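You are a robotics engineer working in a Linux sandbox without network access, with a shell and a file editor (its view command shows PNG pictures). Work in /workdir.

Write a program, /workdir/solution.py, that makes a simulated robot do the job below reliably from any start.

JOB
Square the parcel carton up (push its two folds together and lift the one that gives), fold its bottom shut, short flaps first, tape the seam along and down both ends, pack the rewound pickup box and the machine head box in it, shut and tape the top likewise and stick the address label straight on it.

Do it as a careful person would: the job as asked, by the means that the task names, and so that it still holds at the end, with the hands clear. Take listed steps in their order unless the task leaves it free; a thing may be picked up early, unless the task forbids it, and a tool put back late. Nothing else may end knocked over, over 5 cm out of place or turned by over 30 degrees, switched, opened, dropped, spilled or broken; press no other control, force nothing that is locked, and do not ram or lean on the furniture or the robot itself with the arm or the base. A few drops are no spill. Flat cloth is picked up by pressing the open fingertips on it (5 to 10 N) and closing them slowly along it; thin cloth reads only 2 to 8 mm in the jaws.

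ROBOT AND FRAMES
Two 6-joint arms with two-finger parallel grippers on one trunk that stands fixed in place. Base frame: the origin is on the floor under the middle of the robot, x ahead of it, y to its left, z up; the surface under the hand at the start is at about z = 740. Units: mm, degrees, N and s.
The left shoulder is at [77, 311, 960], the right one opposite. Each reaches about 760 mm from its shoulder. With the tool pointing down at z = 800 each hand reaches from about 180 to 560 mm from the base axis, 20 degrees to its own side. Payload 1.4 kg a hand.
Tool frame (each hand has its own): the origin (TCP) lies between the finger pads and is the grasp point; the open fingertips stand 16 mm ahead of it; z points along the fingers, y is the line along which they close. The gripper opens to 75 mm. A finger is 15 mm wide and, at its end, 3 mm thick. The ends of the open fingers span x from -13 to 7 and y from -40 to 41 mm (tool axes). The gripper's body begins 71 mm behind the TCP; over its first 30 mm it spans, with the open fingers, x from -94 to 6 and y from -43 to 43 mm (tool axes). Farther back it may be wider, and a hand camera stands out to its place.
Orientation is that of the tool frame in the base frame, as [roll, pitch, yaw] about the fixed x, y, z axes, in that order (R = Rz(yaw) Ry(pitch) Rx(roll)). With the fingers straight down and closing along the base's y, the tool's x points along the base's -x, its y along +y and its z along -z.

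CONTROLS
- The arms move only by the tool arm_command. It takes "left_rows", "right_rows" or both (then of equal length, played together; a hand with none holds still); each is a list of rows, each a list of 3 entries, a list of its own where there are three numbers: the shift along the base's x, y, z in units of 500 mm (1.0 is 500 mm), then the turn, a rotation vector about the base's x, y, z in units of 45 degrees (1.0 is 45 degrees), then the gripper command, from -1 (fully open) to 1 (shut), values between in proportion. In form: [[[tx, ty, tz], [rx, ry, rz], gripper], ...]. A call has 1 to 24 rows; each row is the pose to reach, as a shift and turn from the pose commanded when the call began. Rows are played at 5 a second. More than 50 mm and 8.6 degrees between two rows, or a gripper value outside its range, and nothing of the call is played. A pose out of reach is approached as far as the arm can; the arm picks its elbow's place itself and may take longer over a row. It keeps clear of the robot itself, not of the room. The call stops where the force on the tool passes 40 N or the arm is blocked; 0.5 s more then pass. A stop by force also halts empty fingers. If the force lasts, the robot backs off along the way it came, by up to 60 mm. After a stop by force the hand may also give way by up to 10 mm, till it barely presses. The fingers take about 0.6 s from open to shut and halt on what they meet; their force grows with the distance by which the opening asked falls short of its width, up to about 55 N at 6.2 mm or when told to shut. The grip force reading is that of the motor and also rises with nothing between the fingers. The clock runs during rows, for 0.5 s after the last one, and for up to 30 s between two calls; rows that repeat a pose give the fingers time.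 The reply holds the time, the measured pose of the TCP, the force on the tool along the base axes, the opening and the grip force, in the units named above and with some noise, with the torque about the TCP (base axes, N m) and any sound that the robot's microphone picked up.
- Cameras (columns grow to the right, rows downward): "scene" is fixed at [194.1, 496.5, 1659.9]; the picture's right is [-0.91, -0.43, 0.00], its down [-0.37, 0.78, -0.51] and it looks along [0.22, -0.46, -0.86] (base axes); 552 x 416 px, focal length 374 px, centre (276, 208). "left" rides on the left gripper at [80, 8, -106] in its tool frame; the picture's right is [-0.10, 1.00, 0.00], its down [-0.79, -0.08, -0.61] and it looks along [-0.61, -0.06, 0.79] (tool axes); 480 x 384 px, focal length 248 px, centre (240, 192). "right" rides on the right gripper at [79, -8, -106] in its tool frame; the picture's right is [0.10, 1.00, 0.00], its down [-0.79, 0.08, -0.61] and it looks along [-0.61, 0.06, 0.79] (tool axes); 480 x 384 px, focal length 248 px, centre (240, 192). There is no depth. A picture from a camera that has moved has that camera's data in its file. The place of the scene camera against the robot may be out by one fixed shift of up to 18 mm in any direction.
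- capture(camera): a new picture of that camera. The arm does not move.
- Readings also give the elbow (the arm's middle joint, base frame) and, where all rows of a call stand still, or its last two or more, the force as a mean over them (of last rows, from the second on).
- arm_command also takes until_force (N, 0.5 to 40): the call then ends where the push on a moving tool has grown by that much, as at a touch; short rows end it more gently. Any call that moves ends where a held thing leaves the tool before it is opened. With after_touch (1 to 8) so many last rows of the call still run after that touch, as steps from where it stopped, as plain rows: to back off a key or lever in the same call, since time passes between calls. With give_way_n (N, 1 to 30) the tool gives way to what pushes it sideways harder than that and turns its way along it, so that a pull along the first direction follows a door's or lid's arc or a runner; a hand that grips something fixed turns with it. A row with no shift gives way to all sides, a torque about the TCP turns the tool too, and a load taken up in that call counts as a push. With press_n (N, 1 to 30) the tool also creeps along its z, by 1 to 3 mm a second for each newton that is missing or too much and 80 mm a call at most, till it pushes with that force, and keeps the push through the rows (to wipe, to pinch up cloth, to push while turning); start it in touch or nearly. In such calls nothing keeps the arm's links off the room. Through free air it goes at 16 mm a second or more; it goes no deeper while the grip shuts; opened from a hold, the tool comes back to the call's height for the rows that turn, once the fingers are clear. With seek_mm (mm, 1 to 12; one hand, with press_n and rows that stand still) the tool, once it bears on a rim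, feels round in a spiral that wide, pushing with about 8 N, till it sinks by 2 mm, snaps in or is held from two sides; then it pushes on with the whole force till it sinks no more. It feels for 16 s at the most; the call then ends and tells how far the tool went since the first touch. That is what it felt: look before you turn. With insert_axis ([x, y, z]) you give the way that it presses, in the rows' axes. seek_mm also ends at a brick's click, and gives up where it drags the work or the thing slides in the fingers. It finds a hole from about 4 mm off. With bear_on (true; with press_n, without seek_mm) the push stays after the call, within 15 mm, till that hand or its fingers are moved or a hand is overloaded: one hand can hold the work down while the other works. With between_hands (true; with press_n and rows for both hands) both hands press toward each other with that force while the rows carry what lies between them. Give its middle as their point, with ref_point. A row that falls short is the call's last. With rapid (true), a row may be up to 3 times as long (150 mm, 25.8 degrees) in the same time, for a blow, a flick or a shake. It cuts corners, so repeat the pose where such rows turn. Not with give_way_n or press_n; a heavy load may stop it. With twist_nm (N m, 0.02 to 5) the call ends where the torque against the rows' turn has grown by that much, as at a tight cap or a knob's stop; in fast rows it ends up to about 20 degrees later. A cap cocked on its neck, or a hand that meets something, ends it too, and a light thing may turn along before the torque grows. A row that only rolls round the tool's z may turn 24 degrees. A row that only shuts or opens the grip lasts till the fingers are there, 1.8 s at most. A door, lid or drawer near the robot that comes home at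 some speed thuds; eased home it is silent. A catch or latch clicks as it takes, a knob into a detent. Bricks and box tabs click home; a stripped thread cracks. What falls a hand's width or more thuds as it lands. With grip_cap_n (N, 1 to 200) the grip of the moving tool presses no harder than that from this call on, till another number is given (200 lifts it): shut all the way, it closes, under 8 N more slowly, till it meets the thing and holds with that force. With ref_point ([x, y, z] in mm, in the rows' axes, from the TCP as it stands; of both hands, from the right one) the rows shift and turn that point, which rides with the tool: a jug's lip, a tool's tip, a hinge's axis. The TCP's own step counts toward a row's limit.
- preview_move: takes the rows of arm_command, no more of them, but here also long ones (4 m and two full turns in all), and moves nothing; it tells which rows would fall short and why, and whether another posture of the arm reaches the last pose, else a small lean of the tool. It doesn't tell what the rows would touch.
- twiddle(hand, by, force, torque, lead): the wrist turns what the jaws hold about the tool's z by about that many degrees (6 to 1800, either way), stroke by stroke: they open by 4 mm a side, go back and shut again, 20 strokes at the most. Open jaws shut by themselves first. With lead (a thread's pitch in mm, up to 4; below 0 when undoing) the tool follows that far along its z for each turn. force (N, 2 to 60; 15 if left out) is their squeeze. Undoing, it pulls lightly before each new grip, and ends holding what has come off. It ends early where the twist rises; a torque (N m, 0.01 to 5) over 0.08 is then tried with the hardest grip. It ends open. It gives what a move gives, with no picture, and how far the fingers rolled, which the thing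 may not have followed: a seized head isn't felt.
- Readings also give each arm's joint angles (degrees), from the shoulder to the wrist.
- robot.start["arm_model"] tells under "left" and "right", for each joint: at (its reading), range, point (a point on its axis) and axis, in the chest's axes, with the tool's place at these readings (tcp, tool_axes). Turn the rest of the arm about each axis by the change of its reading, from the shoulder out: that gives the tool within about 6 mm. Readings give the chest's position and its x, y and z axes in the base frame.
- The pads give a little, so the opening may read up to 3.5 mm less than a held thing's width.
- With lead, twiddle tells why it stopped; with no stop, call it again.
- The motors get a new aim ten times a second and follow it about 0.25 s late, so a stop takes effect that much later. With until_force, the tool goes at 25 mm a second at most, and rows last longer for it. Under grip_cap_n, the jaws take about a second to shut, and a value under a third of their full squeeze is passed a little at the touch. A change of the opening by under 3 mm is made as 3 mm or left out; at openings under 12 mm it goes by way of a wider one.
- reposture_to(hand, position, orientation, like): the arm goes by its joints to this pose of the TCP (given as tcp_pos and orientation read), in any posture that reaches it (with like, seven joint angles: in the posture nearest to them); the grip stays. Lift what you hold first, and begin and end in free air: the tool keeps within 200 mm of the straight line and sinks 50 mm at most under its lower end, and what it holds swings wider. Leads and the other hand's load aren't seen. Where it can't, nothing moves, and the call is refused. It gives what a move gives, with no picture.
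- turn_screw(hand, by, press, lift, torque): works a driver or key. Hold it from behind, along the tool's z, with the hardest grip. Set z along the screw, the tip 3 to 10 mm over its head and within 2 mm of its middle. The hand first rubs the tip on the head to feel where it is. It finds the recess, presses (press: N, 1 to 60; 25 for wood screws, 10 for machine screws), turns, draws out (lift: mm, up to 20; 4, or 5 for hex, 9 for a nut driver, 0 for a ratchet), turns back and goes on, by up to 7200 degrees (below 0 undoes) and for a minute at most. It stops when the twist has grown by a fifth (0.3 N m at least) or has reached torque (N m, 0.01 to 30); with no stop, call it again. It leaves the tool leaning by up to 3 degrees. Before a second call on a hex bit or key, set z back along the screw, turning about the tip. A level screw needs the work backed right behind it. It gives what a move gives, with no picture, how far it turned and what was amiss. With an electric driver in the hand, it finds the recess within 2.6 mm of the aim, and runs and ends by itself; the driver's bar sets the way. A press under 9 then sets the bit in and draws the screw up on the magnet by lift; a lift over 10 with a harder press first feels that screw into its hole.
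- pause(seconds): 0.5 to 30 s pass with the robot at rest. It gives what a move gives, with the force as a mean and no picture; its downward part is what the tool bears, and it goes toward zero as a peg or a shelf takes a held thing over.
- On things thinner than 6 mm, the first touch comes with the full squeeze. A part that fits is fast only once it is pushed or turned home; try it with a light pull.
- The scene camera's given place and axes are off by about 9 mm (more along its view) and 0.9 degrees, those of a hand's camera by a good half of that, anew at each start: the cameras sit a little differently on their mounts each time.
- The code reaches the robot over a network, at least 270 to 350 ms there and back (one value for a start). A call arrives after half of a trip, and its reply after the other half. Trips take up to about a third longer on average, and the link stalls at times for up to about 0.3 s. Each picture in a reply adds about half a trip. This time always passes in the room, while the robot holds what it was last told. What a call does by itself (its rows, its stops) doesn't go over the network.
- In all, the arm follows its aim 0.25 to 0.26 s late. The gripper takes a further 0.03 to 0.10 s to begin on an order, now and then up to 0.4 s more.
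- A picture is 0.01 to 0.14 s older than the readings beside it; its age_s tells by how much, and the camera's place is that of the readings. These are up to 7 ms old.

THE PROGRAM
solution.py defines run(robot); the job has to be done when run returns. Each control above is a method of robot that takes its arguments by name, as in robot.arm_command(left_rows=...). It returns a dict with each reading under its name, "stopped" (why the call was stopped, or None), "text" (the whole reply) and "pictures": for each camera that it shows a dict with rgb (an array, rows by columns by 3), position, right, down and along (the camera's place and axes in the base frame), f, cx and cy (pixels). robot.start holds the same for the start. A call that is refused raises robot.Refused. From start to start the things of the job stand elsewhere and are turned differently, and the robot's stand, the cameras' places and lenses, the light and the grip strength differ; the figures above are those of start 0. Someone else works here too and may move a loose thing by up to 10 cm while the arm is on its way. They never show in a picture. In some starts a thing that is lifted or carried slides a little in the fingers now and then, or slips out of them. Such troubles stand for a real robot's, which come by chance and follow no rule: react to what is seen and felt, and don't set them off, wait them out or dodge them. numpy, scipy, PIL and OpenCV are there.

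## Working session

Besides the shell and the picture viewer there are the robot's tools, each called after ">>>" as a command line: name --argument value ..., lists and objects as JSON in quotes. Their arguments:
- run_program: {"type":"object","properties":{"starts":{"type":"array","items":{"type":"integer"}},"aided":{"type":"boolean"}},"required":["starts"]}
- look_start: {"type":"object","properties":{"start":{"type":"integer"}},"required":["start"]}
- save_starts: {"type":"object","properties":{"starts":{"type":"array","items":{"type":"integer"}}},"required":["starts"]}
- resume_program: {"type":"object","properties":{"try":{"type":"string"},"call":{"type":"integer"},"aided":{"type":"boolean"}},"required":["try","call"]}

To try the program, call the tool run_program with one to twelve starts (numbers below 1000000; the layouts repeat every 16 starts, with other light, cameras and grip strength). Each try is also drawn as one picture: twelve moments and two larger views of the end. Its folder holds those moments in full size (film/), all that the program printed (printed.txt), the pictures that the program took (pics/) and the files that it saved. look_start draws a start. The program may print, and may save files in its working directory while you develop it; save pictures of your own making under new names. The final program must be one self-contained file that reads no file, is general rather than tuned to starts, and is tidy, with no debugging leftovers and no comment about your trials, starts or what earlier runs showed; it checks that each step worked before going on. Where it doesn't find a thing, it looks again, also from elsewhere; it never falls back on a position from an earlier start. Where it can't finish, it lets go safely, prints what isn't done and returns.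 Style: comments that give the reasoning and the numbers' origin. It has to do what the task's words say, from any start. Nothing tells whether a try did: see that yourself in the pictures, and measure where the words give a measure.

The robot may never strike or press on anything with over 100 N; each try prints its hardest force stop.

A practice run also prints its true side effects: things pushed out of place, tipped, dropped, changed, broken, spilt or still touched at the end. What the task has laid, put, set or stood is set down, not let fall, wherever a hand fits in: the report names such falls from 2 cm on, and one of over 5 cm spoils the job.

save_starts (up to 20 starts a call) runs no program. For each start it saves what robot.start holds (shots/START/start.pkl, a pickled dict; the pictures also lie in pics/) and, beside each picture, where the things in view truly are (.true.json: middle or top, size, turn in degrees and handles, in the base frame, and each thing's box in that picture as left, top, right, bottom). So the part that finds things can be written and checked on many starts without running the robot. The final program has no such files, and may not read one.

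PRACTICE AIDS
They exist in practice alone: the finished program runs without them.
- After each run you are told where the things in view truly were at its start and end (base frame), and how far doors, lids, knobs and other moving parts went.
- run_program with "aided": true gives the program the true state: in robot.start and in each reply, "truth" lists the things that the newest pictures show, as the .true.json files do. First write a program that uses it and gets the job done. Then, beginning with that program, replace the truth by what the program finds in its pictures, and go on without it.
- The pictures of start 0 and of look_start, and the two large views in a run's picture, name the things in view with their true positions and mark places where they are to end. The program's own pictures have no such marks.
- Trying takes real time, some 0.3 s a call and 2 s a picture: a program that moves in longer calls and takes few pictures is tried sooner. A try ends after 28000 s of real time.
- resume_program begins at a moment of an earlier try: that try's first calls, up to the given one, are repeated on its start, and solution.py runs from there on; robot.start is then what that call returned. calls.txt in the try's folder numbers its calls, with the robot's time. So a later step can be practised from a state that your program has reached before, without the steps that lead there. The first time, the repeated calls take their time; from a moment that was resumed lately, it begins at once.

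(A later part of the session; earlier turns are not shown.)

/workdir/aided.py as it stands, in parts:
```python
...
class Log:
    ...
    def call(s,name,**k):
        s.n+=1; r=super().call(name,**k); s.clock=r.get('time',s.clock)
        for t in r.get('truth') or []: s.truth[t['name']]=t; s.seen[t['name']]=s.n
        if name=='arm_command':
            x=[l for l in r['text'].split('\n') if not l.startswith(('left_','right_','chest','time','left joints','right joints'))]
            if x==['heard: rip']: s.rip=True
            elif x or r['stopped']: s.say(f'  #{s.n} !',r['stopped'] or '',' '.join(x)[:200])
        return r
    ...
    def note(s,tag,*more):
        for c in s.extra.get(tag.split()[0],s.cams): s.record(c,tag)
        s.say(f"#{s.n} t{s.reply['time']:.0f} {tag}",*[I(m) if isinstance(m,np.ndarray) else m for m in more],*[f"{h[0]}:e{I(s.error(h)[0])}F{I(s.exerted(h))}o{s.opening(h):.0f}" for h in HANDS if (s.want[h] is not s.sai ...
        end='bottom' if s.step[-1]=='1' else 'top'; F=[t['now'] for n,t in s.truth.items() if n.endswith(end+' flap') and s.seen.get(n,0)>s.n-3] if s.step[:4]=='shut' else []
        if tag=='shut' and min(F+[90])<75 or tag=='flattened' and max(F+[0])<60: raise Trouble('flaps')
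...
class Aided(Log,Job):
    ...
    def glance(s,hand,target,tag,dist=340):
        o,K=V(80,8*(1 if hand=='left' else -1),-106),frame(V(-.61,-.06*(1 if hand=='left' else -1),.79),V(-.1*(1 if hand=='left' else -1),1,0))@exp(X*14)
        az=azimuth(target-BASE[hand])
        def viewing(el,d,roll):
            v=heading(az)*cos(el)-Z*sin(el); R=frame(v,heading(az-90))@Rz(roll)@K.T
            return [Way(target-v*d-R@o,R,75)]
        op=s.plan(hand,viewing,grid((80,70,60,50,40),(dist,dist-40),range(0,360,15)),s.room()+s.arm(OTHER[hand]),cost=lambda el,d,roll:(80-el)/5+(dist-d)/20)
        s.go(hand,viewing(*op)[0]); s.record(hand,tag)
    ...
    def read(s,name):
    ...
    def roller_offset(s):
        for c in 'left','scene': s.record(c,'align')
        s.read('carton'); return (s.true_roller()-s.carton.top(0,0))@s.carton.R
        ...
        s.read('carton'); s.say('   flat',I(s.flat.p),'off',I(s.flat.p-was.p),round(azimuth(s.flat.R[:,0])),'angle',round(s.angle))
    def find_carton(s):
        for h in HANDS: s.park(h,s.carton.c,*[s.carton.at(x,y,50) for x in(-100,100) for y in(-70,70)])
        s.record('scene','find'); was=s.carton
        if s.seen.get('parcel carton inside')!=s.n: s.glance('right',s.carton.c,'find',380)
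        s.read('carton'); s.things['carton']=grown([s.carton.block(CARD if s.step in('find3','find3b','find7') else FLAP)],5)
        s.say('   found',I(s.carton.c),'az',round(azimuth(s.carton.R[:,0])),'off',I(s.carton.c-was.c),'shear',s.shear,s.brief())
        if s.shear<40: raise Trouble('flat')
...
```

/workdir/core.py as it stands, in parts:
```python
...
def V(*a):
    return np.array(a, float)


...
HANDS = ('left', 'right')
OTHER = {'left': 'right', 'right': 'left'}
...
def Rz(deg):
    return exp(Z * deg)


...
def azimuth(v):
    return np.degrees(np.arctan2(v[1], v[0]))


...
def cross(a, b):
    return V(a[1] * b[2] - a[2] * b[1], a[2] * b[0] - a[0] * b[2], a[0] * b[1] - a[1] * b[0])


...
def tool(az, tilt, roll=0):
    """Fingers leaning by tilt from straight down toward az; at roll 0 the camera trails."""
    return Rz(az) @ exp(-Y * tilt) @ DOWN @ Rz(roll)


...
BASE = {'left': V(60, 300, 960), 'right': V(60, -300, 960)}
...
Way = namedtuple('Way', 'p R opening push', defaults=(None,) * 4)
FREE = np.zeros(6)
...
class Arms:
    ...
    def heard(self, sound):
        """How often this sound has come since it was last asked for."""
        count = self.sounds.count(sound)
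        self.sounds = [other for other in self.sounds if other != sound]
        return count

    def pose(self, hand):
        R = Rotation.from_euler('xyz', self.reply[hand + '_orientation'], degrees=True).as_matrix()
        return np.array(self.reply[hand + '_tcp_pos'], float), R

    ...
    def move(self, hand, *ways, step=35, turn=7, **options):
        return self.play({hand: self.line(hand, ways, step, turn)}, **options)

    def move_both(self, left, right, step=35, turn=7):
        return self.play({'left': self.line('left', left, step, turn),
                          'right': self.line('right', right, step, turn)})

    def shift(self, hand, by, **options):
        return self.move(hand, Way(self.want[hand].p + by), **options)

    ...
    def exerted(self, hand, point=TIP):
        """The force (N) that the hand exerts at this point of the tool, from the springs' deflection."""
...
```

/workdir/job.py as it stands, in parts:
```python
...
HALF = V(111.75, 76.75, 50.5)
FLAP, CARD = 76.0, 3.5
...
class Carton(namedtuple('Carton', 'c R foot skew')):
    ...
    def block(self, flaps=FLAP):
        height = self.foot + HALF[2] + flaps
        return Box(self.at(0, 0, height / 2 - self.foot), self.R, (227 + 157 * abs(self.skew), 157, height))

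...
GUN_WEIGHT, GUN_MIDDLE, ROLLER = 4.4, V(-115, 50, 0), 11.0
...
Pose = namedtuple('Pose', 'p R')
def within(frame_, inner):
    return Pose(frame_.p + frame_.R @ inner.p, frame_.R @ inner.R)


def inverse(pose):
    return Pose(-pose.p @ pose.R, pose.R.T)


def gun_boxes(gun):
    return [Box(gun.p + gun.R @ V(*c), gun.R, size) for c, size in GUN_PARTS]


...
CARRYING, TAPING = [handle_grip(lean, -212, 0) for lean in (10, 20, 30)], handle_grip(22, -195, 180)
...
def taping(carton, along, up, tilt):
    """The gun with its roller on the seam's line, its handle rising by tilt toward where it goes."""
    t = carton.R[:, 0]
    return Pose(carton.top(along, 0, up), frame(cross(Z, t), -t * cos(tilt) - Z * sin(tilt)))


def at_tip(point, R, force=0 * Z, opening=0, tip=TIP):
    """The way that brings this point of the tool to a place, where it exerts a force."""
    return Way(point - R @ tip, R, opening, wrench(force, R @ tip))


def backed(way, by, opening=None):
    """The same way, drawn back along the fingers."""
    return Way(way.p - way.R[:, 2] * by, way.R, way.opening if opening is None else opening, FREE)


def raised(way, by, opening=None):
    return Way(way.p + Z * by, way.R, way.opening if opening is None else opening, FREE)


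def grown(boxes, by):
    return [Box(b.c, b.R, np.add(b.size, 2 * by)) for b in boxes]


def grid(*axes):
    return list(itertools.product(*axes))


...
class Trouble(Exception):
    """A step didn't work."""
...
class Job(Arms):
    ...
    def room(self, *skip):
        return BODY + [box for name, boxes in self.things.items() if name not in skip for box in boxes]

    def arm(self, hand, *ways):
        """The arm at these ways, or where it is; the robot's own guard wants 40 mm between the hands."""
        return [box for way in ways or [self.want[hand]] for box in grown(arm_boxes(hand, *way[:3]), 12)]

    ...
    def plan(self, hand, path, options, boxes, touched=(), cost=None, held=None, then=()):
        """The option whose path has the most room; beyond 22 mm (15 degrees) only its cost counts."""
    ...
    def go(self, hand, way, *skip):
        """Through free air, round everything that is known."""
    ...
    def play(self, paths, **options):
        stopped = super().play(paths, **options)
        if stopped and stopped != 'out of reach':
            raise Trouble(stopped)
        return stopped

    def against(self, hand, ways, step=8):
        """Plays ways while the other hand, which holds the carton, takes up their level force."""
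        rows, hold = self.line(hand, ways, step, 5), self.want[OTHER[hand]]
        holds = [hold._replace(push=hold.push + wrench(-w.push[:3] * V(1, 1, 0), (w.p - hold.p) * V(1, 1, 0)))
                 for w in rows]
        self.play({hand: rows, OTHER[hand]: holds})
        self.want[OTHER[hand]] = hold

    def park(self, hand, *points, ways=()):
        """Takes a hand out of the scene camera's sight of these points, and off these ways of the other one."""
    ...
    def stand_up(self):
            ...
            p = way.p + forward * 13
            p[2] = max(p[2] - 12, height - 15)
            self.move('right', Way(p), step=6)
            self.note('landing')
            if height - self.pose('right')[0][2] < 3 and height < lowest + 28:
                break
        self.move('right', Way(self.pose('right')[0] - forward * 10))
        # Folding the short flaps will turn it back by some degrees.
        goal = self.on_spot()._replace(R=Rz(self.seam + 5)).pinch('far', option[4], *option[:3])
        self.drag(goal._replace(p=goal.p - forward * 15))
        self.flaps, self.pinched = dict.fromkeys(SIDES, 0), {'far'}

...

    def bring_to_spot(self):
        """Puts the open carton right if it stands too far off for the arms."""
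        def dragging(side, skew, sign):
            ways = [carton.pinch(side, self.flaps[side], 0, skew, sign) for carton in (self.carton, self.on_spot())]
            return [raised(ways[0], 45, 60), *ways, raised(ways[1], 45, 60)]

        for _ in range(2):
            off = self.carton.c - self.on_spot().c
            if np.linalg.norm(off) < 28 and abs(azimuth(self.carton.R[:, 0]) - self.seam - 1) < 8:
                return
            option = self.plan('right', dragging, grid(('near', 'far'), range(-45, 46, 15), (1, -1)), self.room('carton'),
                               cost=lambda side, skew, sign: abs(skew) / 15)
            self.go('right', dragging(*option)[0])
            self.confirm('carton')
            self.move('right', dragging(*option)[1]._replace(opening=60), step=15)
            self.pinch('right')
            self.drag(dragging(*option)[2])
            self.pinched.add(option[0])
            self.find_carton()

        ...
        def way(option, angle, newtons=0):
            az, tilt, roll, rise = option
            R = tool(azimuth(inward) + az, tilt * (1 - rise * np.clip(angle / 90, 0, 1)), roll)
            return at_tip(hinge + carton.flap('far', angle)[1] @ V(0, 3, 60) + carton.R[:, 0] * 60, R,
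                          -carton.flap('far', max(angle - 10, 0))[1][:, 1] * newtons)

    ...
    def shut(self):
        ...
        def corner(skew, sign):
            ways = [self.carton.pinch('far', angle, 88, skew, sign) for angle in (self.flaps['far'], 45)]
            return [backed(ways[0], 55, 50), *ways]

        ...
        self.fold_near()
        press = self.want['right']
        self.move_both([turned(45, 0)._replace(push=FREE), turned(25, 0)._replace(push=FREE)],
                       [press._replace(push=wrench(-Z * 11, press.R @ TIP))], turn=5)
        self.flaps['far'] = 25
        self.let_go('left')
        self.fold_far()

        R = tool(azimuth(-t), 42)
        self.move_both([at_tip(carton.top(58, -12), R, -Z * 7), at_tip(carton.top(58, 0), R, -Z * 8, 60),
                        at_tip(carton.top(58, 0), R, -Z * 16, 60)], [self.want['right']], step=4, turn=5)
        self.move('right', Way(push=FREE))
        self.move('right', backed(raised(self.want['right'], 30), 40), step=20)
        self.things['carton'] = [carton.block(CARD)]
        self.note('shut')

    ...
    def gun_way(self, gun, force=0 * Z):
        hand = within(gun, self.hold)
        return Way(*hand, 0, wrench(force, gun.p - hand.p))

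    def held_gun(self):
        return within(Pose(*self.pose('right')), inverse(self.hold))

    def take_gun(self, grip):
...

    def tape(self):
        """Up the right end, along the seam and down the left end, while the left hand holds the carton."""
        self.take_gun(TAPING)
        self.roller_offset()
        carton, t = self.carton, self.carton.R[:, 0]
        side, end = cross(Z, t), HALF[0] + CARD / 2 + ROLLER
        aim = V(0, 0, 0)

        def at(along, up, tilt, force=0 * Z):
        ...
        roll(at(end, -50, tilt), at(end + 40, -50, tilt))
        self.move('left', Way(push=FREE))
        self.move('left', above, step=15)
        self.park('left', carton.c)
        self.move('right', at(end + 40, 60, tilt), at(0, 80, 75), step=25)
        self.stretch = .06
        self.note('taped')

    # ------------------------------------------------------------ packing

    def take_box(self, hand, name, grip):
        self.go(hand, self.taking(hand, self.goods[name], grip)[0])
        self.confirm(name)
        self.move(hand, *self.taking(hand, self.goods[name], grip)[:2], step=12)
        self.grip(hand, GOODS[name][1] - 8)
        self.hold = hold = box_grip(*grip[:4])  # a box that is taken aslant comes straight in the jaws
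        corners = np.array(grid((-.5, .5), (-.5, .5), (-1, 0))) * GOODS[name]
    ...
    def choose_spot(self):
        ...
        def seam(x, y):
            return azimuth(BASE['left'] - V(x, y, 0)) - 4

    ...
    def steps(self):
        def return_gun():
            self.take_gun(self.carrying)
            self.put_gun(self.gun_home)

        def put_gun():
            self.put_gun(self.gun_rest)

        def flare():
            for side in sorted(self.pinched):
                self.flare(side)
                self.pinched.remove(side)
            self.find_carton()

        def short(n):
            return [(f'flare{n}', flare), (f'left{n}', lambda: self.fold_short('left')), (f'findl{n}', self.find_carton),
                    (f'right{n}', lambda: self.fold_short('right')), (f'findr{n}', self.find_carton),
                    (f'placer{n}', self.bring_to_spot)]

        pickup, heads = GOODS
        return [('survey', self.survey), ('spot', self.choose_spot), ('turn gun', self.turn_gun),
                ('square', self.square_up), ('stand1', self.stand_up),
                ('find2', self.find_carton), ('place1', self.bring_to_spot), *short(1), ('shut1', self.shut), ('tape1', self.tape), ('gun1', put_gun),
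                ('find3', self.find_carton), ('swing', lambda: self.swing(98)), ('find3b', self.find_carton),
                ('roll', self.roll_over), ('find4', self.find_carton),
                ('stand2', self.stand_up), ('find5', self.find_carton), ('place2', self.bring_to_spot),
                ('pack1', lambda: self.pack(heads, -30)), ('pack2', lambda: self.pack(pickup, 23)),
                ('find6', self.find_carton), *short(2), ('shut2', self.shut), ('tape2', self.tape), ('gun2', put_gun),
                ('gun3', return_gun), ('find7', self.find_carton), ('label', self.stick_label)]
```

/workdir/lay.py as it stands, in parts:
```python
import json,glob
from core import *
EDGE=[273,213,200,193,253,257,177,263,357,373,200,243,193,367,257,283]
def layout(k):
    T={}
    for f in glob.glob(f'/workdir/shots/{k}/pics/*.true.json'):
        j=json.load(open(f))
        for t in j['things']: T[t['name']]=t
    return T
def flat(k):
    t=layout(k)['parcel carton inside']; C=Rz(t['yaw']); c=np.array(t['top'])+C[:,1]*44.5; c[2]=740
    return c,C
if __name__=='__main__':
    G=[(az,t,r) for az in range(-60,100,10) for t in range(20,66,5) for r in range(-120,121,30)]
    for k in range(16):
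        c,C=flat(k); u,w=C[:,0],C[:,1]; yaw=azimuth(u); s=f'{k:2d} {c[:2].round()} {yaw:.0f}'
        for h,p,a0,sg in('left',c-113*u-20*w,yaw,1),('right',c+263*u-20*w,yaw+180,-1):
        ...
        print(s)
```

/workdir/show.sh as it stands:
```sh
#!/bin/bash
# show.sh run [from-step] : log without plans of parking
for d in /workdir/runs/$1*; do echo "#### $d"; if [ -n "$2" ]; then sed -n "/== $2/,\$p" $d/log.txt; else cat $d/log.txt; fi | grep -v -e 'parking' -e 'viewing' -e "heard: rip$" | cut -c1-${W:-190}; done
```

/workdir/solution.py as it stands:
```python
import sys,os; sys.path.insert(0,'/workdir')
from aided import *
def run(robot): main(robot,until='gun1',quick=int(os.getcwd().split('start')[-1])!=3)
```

```bash
cd /workdir && python3 - <<'E'
s=open('job.py').read()
a=s.index("    def tape(self):"); b=s.index("    # ------------------------------------------------------------ packing")
new='''    def straddle(self, newtons, up=0):
        """The left hand, open, on both long flaps."""
        R = tool(azimuth(-self.carton.R[:, 0]), 42)
        return at_tip(self.carton.top(58, 0, up), R, -Z * newtons, 60)

    def tape(self):
        """Lays strips till one has gone on in one piece from end to end."""
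        for _ in range(3):
            self.stretch = .1
            try:
                return self.lay_strip()
            except Trouble as trouble:
                self.note(f'closing trouble {trouble}')
                if self.carries['right'] is None:
                    raise
                # Drawn well away, the tape tears off.
                gun = self.held_gun()
                along = (gun.p - self.carton.c) @ self.carton.R[:, 0]
                away = self.carton.R[:, 0] * np.sign(along) * 30 * (abs(along) > 105)
                self.move('right', Way(self.pose('right')[0] + away, push=FREE), step=15)
                if self.seam_held:
                    self.move('left', Way(push=FREE))
                    self.move('left', raised(self.want['left'], 30), step=15)
                    self.park('left', self.carton.c)
                self.shift('right', Z * (self.carton.top(0, 0, 90) - gun.p)[2], step=20)
                if self.seam_held:
                    self.go('right', self.gun_way(taping(self.carton, -170, 40, 80)))
                    self.find_carton('left')
                    self.go('left', self.straddle(0, 35))
                    self.move('left', self.straddle(0), self.straddle(16), step=10)
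            finally:
                self.stretch = .06
        raise Trouble('the seam is not taped')

    def lay_strip(self):
        """Up the right end, along the seam and down the left end, while the left hand holds the carton.
        The tape sticks under 5 N, and tears if the roller skips some 30 mm."""
        carton, t = self.carton, self.carton.R[:, 0]
        side, end = cross(Z, t), HALF[0] + CARD / 2 + ROLLER
        aim = V(0, 0, 0)

        def at(along, up, tilt, force=0 * Z):
            gun = taping(carton, along, up, tilt)
            return self.gun_way(Pose(gun.p + aim, gun.R), force)

        def place():
            return (self.held_gun().p - aim - carton.top(0, 0)) @ carton.R

        def roll(*ways, step=8):
            stopped = self.against('right', ways, step)
            self.note('roll', place(), self.roller_offset(), self.exerted('right', -self.hold.p @ self.hold.R) @ carton.R)
            wanted = within(Pose(*self.want['right'][:2]), inverse(self.hold)).p
            if stopped or np.linalg.norm(self.held_gun().p - wanted) > 32 or np.linalg.norm(aim) > 50:
                raise Trouble('the roller has left the seam')

        self.go('right', at(-end - 30, -55, 80))
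        aim -= side * self.roller_offset()[1]
        self.sounds = []
        roll(at(-end - 15, -55, 80))
        roll(at(-end, -55, 80), at(-end, -55, 80, t * 6.5))
        wall = t * (place()[0] + end)
        aim += wall
        roll(at(-end, -38, 80, t * 6.5 + Z), at(-end, -18, 80, t * 6.5 + Z))
        if not self.heard('rip'):
            raise Trouble('the tape does not stick')
        # The roller may bear down only once it is over the corner.
        roll(at(-end, -8, 79, t * 5 + Z), at(-end, 3, 78, t * 3 + Z))
        while place()[0] < -end + 11:
            roll(at(-end + 6, ROLLER + 2, 76, t * 2), at(-end + 12, ROLLER + 1, 75, t * 1.5))
            aim += (t + Z) * 3 * (place()[0] < -end + 11)
        roll(at(-end + 15, ROLLER, 74, t - Z * 2), at(-end + 15, ROLLER, 74, t - Z * 6))
        aim += Z * (place()[2] - ROLLER) - wall * .7
        roll(at(-75, ROLLER, 72, t - Z * 5.5), at(-40, ROLLER, 70, t - Z * 5.5))
        if not self.heard('rip'):
            raise Trouble('the tape does not stick')

        # The tape now holds the flaps, and the left hand makes way: it holds the carton down beside the seam.
        self.seam_held = True
        ahead = [at(along, up, tilt, force) for along, up, tilt, force in
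                 [(-40, ROLLER, 70, -Z * 5), (20, ROLLER, 60, -Z * 5), (70, ROLLER, 48, -Z * 5), (100, ROLLER, 42, -Z * 4),
                  (end + 6, ROLLER, 41, t - Z * 4), (end, -55, 37, -t * 6), (end + 30, -58, 70, 0 * Z)]]
        guns = [box for way in ahead for box in gun_boxes(within(Pose(*way[:2]), inverse(self.hold)))]

        def pressing(along, off, az, tilt, roll):
            return [at_tip(carton.top(along, -off, up), tool(az, tilt, roll), -Z * 16 * (not up)) for up in (30, 0)]

        options = grid((-10, 20, 50, 80), (60,), range(-135, -59, 15), (35, 45, 55, 65), range(-120, 61, 30))
        option = self.plan('left', pressing, options, self.room('carton') + guns + grown(self.arm('right', *ahead), 8),
                           [carton.block(CARD)], lambda along, off, az, tilt, roll: abs(along - 50) / 15 + tilt / 20, then=ahead)
        above, press = pressing(*option)
        self.move('left', Way(push=FREE))
        self.move('left', raised(self.want['left'], 30), step=15)
        self.go('left', above)
        self.move('left', press._replace(push=FREE), press, step=10)
        self.note('held down')

        roll(*[at(along, ROLLER, tilt, t - Z * 5.5) for along, tilt in [(0, 64), (40, 55), (75, 47)]])
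        roll(at(90, ROLLER, 43, t - Z * 4))
        # The far corner is felt for: there the roller drops.
        top = place()[2]
        for along in np.arange(97, end + 30, 7):
            roll(at(along, ROLLER, 41, t - Z * 4))
            if place()[2] < top - 6:
                break
        aim += t * (place()[0] - end)
        roll(at(end + 2, -4, 39), at(end, -4, 38, -t * 2), at(end, -4, 37, -t * 6))
        aim += t * (place()[0] - end)
        roll(at(end, -25, 37, -t * 6 - Z), at(end, -42, 37, -t * 6 - Z))
        torn = self.heard('snap')
        # Raising the handle brings the blade down on the tape.
        for tilt in 37, 46, 53, 60, 68:
            roll(at(end, -52, tilt, -t * 6))
            if self.heard('snap'):
                break
        roll(at(end, -52, tilt), at(end + 40, -52, tilt))
        if torn:
            raise Trouble('the tape has torn')
        self.move('left', Way(push=FREE))
        self.move('left', above, step=15)
        self.park('left', carton.c)
        self.move('right', at(end + 40, 60, tilt), at(0, 80, 75), step=25)
        self.note('taped')

'''
s=s[:a]+new+s[b:]
s=s.replace('''        self.play({hand: rows, OTHER[hand]: holds})
        self.want[OTHER[hand]] = hold
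''','''        stopped = self.play({hand: rows, OTHER[hand]: holds})
        self.want[OTHER[hand]] = hold
        return stopped
''')
a=s.index("        R = tool(azimuth(-t), 42)"); b=s.index("        self.move('right', Way(push=FREE))\n        self.move('right', backed(raised(self.want['right'], 30), 40)")
s=s[:a]+'''        across = self.straddle(7)
        self.move_both([across._replace(p=across.p - carton.R[:, 1] * 12, opening=0), across, self.straddle(16)],
                       [self.want['right']], step=4, turn=5)
'''+s[b:]
s=s.replace('''        self.things['carton'] = [carton.block(CARD)]
        self.note('shut')''','''        self.things['carton'], self.seam_held = [carton.block(CARD)], False
        self.note('shut')''')
s=s.replace("return azimuth(BASE['left'] - V(x, y, 0)) - 4","return azimuth(BASE['left'] - V(x, y, 0)) + 1")
s=s.replace('''    def bring_to_spot(self):
        """Puts the open carton right if it stands too far off for the arms."""''','''    def bring_to_spot(self, degrees=9):
        """Puts the open carton right if it stands too far off for the arms."""''')
s=s.replace('''            if np.linalg.norm(off) < 28 and abs(azimuth(self.carton.R[:, 0]) - self.seam - 1) < 8:''','''            if np.linalg.norm(off) < 28 and abs(azimuth(self.carton.R[:, 0]) - azimuth(BASE['left'] - self.carton.c) - 1) < degrees:''')
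s=s.replace("(f'placer{n}', self.bring_to_spot)","(f'placer{n}', lambda: self.bring_to_spot(4.5))")
s=s.replace("R=Rz(self.seam + 5)).pinch","R=Rz(self.seam + 3)).pinch")
s=s.replace("('tape1', self.tape)","('take1', lambda: self.take_gun(TAPING)), ('tape1', self.tape)").replace("('tape2', self.tape)","('take2', lambda: self.take_gun(TAPING)), ('tape2', self.tape)")
open('job.py','w').write(s)
s=open('aided.py').read()
s=s.replace('''    def find_carton(s):
        for h in HANDS: s.park''','''    def find_carton(s,*hands):
        for h in hands or HANDS: s.park''').replace("if s.seen.get('parcel carton inside')!=s.n: s.glance('right',s.carton.c,'find',380)","if s.seen.get('parcel carton inside')!=s.n: s.glance(hands[0] if hands else 'right',s.carton.c,'find',380)")
s=s.replace("in('find3','find3b','find7')","in('find3','find3b','find7','tape1','tape2')").replace(" or h=='left' and s.step=='tape1'","").replace("if (s.want[h] is not s.said.get(h) if tag!='roll' else h=='left' and s.step=='tape1')]","if s.want[h] is not s.said.get(h) and tag!='roll']")
s=s.replace("if x==['heard: rip']: s.rip=True","if len(x)==1 and set(re.findall(r'\\w+',x[0]))=={'heard','rip'}: s.rip=True")
open('aided.py','w').write(s)
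E
sed -i "s/until='gun1'/until='gun1',seam=128/" solution.py; ls runs/082_start15/ck*; touch runs/082_start15/ck_placer1*
```

```text
runs/082_start15/ck_findl1_136_t257.90.pkl
runs/082_start15/ck_findr1_154_t295.20.pkl
runs/082_start15/ck_left1_124_t230.90.pkl
runs/082_start15/ck_placer1_159_t302.90.pkl
runs/082_start15/ck_right1_141_t264.80.pkl
runs/082_start15/ck_shut1_159_t302.90.pkl
```

>>> resume_program --try "runs/082_start15" --call 159 --aided true

```text
start 15: the program ran to its end; ended at 676 s after 225 calls; force stops 0; side effects: parcel back bottom is still touched; parcel front bottom is still touched; tape gun is still touched; picture: runs/086_start15/film.png
truly, at the start (base frame, mm): parcel carton middle [468.0, -90.0, 742.0], turned -68.0 degrees; rewound pickup box middle [516.0, 191.0, 772.0], turned 80.0 degrees; parcel carton inside top [427.0, -107.0, 818.0], turned -68.0 degrees; machine head box middle [604.0, 175.0, 769.0], turned 80.0 degrees; address label middle [588.0, 335.0, 827.0], turned -10.0 degrees; parcel carton left bottom flap middle [376.0, -89.0, 748.0], turned to 0.0 degrees (shut 90.0, open 0.0); parcel carton front bottom flap middle [386.0, -123.0, 742.0], turned to 0.0 degrees (shut 90.0, open 0.0); parcel carton left wall middle [455.0, -57.0, 748.0], turned to 2.0 degrees (shut 90.0, open 0.0); parcel carton back bottom flap middle [442.0, -262.0, 751.0], turned to 0.0 degrees (shut 90.0, open 0.0); parcel carton left top flap middle [533.0, -25.0, 748.0], turned to 0.0 degrees (shut 90.0, open 0.0); parcel carton front top flap middle [550.0, -57.0, 742.0], turned to 0.0 degrees (shut 90.0, open 0.0); parcel carton back wall middle [524.0, -229.0, 751.0], turned to 178.0 degrees (shut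 90.0, open 0.0); label feeder middle [593.0, 361.0, 789.0], turned -10.0 degrees; parcel carton back top flap middle [606.0, -195.0, 751.0], turned to 0.0 degrees (shut 90.0, open 0.0)
truly, at the end (base frame, mm): parcel carton middle [304.0, -184.0, 866.0], turned -62.0 degrees; rewound pickup box middle [516.0, 191.0, 772.0], turned 80.0 degrees; machine head box middle [604.0, 175.0, 769.0], turned 80.0 degrees; address label middle [588.0, 335.0, 827.0], turned -10.0 degrees; parcel carton left bottom flap middle [336.0, -80.0, 913.0], turned to 89.9 degrees (shut 90.0, open 0.0); red tape gun middle [443.0, -308.0, 1107.0], turned -60.0 degrees; parcel carton left wall middle [317.0, -47.0, 866.0], turned to 91.8 degrees (shut 90.0, open 0.0); parcel carton back bottom flap middle [403.0, -125.0, 917.0], turned to 90.2 degrees (shut 90.0, open 0.0); parcel carton front bottom flap middle [337.0, -166.0, 917.0], turned to 90.3 degrees (shut 90.0, open 0.0); parcel carton back wall middle [436.0, -106.0, 866.0], turned to 88.2 degrees (shut 90.0, open 0.0); parcel carton right bottom flap middle [404.0, -211.0, 913.0], turned to 89.9 degrees (shut 90.0, open 0.0); parcel carton left top flap middle [317.0, -47.0, 781.0], turned to 1.2 degrees (shut 90.0, open 0.0); parcel carton back top flap middle [436.0, -106.0, 778.0], turned to 0.1 degrees (shut 90.0, open 0.0); parcel carton right wall middle [423.0, -243.0, 866.0], turned to 91.8 degrees (shut 90.0, open 0.0)
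truly, parts that move: parcel carton left bottom flap turns from 90 (shut) to 0 (open) degrees: 0 at the start, 0 to 96.9 on the way, 89.9 at the end; parcel carton front bottom flap turns from 90 (shut) to 0 (open) degrees: 0 at the start, -1.4 to 90.3 on the way, 90.3 at the end; parcel carton left wall turns from 90 (shut) to 0 (open) degrees: 2 at the start, 2 to 92.4 on the way, 91.8 at the end; parcel carton back bottom flap turns from 90 (shut) to 0 (open) degrees: 0 at the start, -8.8 to 90.3 on the way, 90.2 at the end; parcel carton left top flap turns from 90 (shut) to 0 (open) degrees: 0 at the start, 0 to 3.2 on the way, 1.2 at the end; parcel carton front top flap turns from 90 (shut) to 0 (open) degrees: 0 at the start, 0 to 6.8 on the way, 6.8 at the end; parcel carton back wall turns from 90 (shut) to 0 (open) degrees: 178 at the start, 87.6 to 178 on the way, 88.2 at the end; parcel carton back top flap turns from 90 (shut) to 0 (open) degrees: 0 at the start, -4.1 to 4 on the way, 0.1 at the end
failed in tape1
```

```bash
cd /workdir && W=400 ./show.sh 086 | sed 's/bB=90 //; s/fB=90 //; s/lB=90 //; s/rB=90 //' | cut -c1-130
```

```text
#### /workdir/runs/086_start15
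resumed /workdir/runs/082_start15/ck_placer1_159_t302.90.pkl
== placer1 call 159 t303 real 0
   plan right dragging ('near', 0, 1) 6
#169 t318 dragged l:e[0 0 -0]F[0 0 0]o75 r:e[-0 1 1]F[0 0 -1]o2 | lB=68 lW=88 rB=70 in[372 -121 911] y-54 t90
   found [375 -125 866] az 126 off [-0 -5 0] shear 87.5 lB=68 lW=88 rB=70 in[373 -122 911] y-54 t90
== shut1 call 176 t330 real 42
   plan left corner (-75, 1) 25
#186 t344 corner l:e[-1 0 -1]F[0 -1 -3]o2 r:e[-1 0 -0]F[0 0 0]o75 | bB=-6 lB=68 lW=87 rB=70 in[378 -119 915] y-53 t93
   plan right flattening (-12, 5, 8) 8
#190 t354 flattened r:e[-2 -2 -2]F[-0 1 -3]o0 | bB=-9 lB=97 lW=87 rB=103 in[376 -119 911] y-54 t90
#194 t361 latched l:e[2 1 4]F[1 -1 -3]o2 r:e[-0 -0 -3]F[0 -1 1]o0 | bB=44 lB=84 lW=87 rB=89 in[376 -122 911] y-54 t90
   plan right folding (8, 0, -18, -40) 10
#198 t375 folding 60 r:e[-7 -6 2]F[1 0 -6]o0 | bB=45 fB=56 lB=88 lW=89 rB=87 in[379 -125 911] y-55 t90
#200 t379 folding 28 r:e[1 0 1]F[0 0 -1]o0 | bB=44 bT=4 fB=27 lB=86 lW=90 rB=87 in[383 -124 911] y-54 t90
#202 t382 folding 54 r:e[-0 1 2]F[2 1 -4]o0 | bB=45 bT=3 fB=51 lB=87 lW=90 rB=87 in[382 -125 911] y-54 t90
#204 t385 folded near r:e[3 2 4]F[1 0 -7]o0 | bB=45 bT=3 lW=90 in[382 -126 911] y-54 t90
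   plan left folding (45, 50, -90, 0) 25
#213 t410 closing far 44 5 l:e[-1 0 -3]F[-3 -2 -2]o0 r:e[3 3 4]F[4 2 -12]o0 | bB=43 lW=90 in[381 -126 911] y-54 t90
#214 t412 closing far 65 5 l:e[2 3 -1]F[-2 -3 -5]o0 | bB=65 fT=3 lW=90 in[381 -127 911] y-54 t90
#215 t414 closing far 84 5 l:e[3 4 0]F[-2 -2 -6]o0 | bB=85 fT=3 lW=90 in[381 -127 911] y-54 t90
#217 t415 folded far l:e[3 4 2]F[-1 -3 -7]o0 | bB=89 fT=3 lW=90 in[381 -127 911] y-54 t90
#222 t424 shut l:e[12 10 8]F[0 -3 -11]o60 r:e[1 -4 0]F[-0 1 -0]o0 | fB=83 fT=7 lW=92 in[365 -143 912] y-61 t89
== take1 call 222 t424 real 217
#233 t445 gun taken r:e[0 2 -2]F[-1 -0 1]o22 | fB=83 fT=7 lW=92 in[364 -143 912] y-61 t89
== tape1 call 233 t445 real 258
#240 t460 roll [-143 -4 -52] [-125 -6 -53] [0 1 0] | fB=83 fT=7 lW=92 in[364 -143 912] y-61 t89
#243 t463 roll [-132 -2 -52] [-125 -2 -52] [7 0 -0] | fB=83 fT=7 lW=92 in[364 -144 912] y-61 t89
#246 t466 roll [-124 1 -16] [-125 4 -16] [6 -1 -0] | fB=83 fT=7 lW=92 RIP in[364 -144 912] y-61 t89
#249 t469 roll [-122 -8 9] [-118 -4 7] [3 1 1] | fB=83 fT=7 lW=92 in[364 -144 912] y-61 t89
#252 t472 roll [-118 -7 21] [-113 -5 19] [1 -0 -1] | fB=83 fT=7 lW=92 in[364 -144 912] y-61 t89
#255 t474 roll [-103 -9 20] [-94 -5 22] [0 -0 -2] | fB=83 fT=7 lW=92 in[364 -144 912] y-61 t89
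#258 t477 roll [-100 -5 15] [-89 -2 18] [0 -0 -7] | bT=-4 fB=83 fT=7 lW=92 in[365 -147 911] y-61 t90
#261 t481 roll [-38 -2 12] [-24 10 18] [1 -0 -6] | bT=-4 fB=83 fT=7 lW=92 in[365 -147 911] y-61 t90
#261 t481 closing trouble the tape does not stick | bT=-4 fB=83 fT=7 lW=92 in[365 -147 911] y-61 t90
  #263 !  heard: snap
#270 t497 roll [-141 -3 -53] [-134 -1 -55] [0 0 0] | bT=-4 fB=83 fT=7 lW=92 in[365 -147 911] y-61 t90
#273 t500 roll [-125 -3 -52] [-125 -1 -52] [6 -0 -1] | bT=-4 fB=83 fT=7 lW=92 RIP in[364 -147 911] y-61 t90
#276 t503 roll [-125 -7 -12] [-123 -4 -12] [6 1 1] | bT=-4 fB=83 fT=7 lW=92 RIP in[364 -147 911] y-61 t90
#279 t506 roll [-122 -9 9] [-119 -8 9] [3 1 1] | bT=-4 fB=83 fT=7 lW=92 in[363 -146 911] y-61 t90
#282 t509 roll [-110 -10 23] [-106 -9 21] [1 -0 -2] | bT=-4 fB=83 fT=7 lW=92 in[363 -146 911] y-61 t89
#285 t511 roll [-100 1 10] [-94 2 10] [0 -0 -7] | bT=-4 fT=7 lW=92 RIP in[364 -147 911] y-61 t90
#288 t516 roll [-33 -1 12] [-31 -2 10] [0 -1 -6] | bT=-4 fT=7 lW=92 RIP in[364 -147 911] y-61 t90
   plan left pressing (80, 60, -105, 65, -30) 15
#294 t530 held down l:e[0 1 3]F[0 -1 -17]o0 | fT=7 lW=92 in[369 -144 911] y-61 t90
#298 t538 roll [78 -2 13] [79 3 9] [1 -0 -6] | fT=7 lW=92 RIP in[370 -144 911] y-61 t90
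#301 t540 roll [93 -2 13] [93 1 9] [1 0 -5] | fT=7 lW=92 RIP in[370 -144 911] y-61 t90
#304 t543 roll [98 -1 13] [97 2 9] [1 0 -5] | fT=7 lW=92 in[370 -144 911] y-61 t90
#307 t545 roll [106 -2 13] [105 2 9] [1 1 -5] | fT=7 lW=92 in[370 -144 911] y-61 t90
#310 t547 roll [138 -4 -10] [140 0 -16] [-0 -1 -1] | fT=7 lW=92 in[370 -144 911] y-61 t90
#310 t547 closing trouble the roller has left the seam | fT=7 lW=92 in[370 -144 911] y-61 t90
  #316 !  heard: snap
   found [370 -142 866] az 119 off [1 -0 0] shear 91.8 fT=7 lW=92 in[371 -144 911] y-61 t90
#330 t590 roll [-141 -2 -53] [-131 -2 -54] [0 1 0] | fT=7 lW=92 in[372 -145 911] y-61 t90
#333 t593 roll [-126 -3 -53] [-124 -1 -54] [6 0 0] | fT=7 lW=92 in[372 -145 911] y-61 t90
#336 t596 roll [-125 -6 -14] [-124 -6 -15] [6 1 1] | fT=7 lW=92 RIP in[372 -145 911] y-61 t90
#339 t599 roll [-108 -13 12] [-95 -14 11] [2 1 0] | fT=7 lW=92 in[372 -145 911] y-61 t90
#342 t602 roll [-95 -3 11] [-88 -6 11] [-0 0 -6] | fT=7 lW=92 RIP in[372 -145 911] y-61 t90
#345 t606 roll [-36 -3 12] [-34 -3 10] [1 1 -5] | fT=7 lW=92 RIP in[372 -145 911] y-61 t90
   plan left pressing (80, 60, -105, 65, -30) 10
#352 t622 held down l:e[0 1 2]F[0 -2 -17]o0 | fT=7 lW=92 in[372 -145 911] y-61 t90
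#356 t630 roll [79 -4 12] [78 -6 9] [1 1 -5] | fT=7 lW=92 RIP in[372 -144 911] y-61 t90
#359 t632 roll [94 -2 13] [94 -6 9] [0 -0 -5] | fT=7 lW=92 RIP in[372 -144 911] y-61 t90
#362 t635 roll [100 -1 12] [100 -6 8] [1 -0 -4] | fT=7 lW=92 in[372 -144 911] y-61 t90
#365 t637 roll [106 -1 13] [107 -6 8] [1 0 -5] | fT=7 lW=92 in[372 -144 911] y-61 t90
#368 t639 roll [130 -4 -1] [141 -10 -16] [0 0 -3] | fT=7 lW=92 in[372 -144 911] y-61 t90
  #369 !  heard: rip, snap
#371 t643 roll [63 20 35] [58 3 31] [0 2 -0] | fT=7 lT=3 lW=92 in[356 -139 915] y-61 t88
#371 t643 closing trouble the roller has left the seam | fT=7 lT=3 lW=92 in[356 -139 915] y-61 t88
   found [368 -144 866] az 119 off [13 -7 0] shear 91.8 fT=7 lW=92 in[369 -146 911] y-61 t90
Traceback (most recent call last):
  File "/workdir/aided.py", line 140, in main
    try: step(); break
         ~~~~^^
  File "/workdir/job.py", line 954, in tape
    raise Trouble('the seam is not taped')
job.Trouble: the seam is not taped
```

```bash
cd /workdir; ls; wc -l core.py job.py aided.py; cat solution.py
```

```text
__pycache__
aided.py
core.py
dev.py
dry.py
dry.sh
ex.py
gun.py
job.py
kin.py
known
lay.py
lib.py
old
pics
recs.py
runs
scan.py
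shots
show.sh
solution.py
sq.py
st.sh
start0
sv.py
t.py
t2.py
t3.py
t4.py
t5.py
t6.py
t7.py
t8.py
t9.py
tab.py
tools.py
v
  431 core.py
 1280 job.py
  144 aided.py
 1855 total
import sys,os; sys.path.insert(0,'/workdir')
from aided import *
def run(robot): main(robot,until='gun1',seam=128,quick=int(os.getcwd().split('start')[-1])!=3)
```

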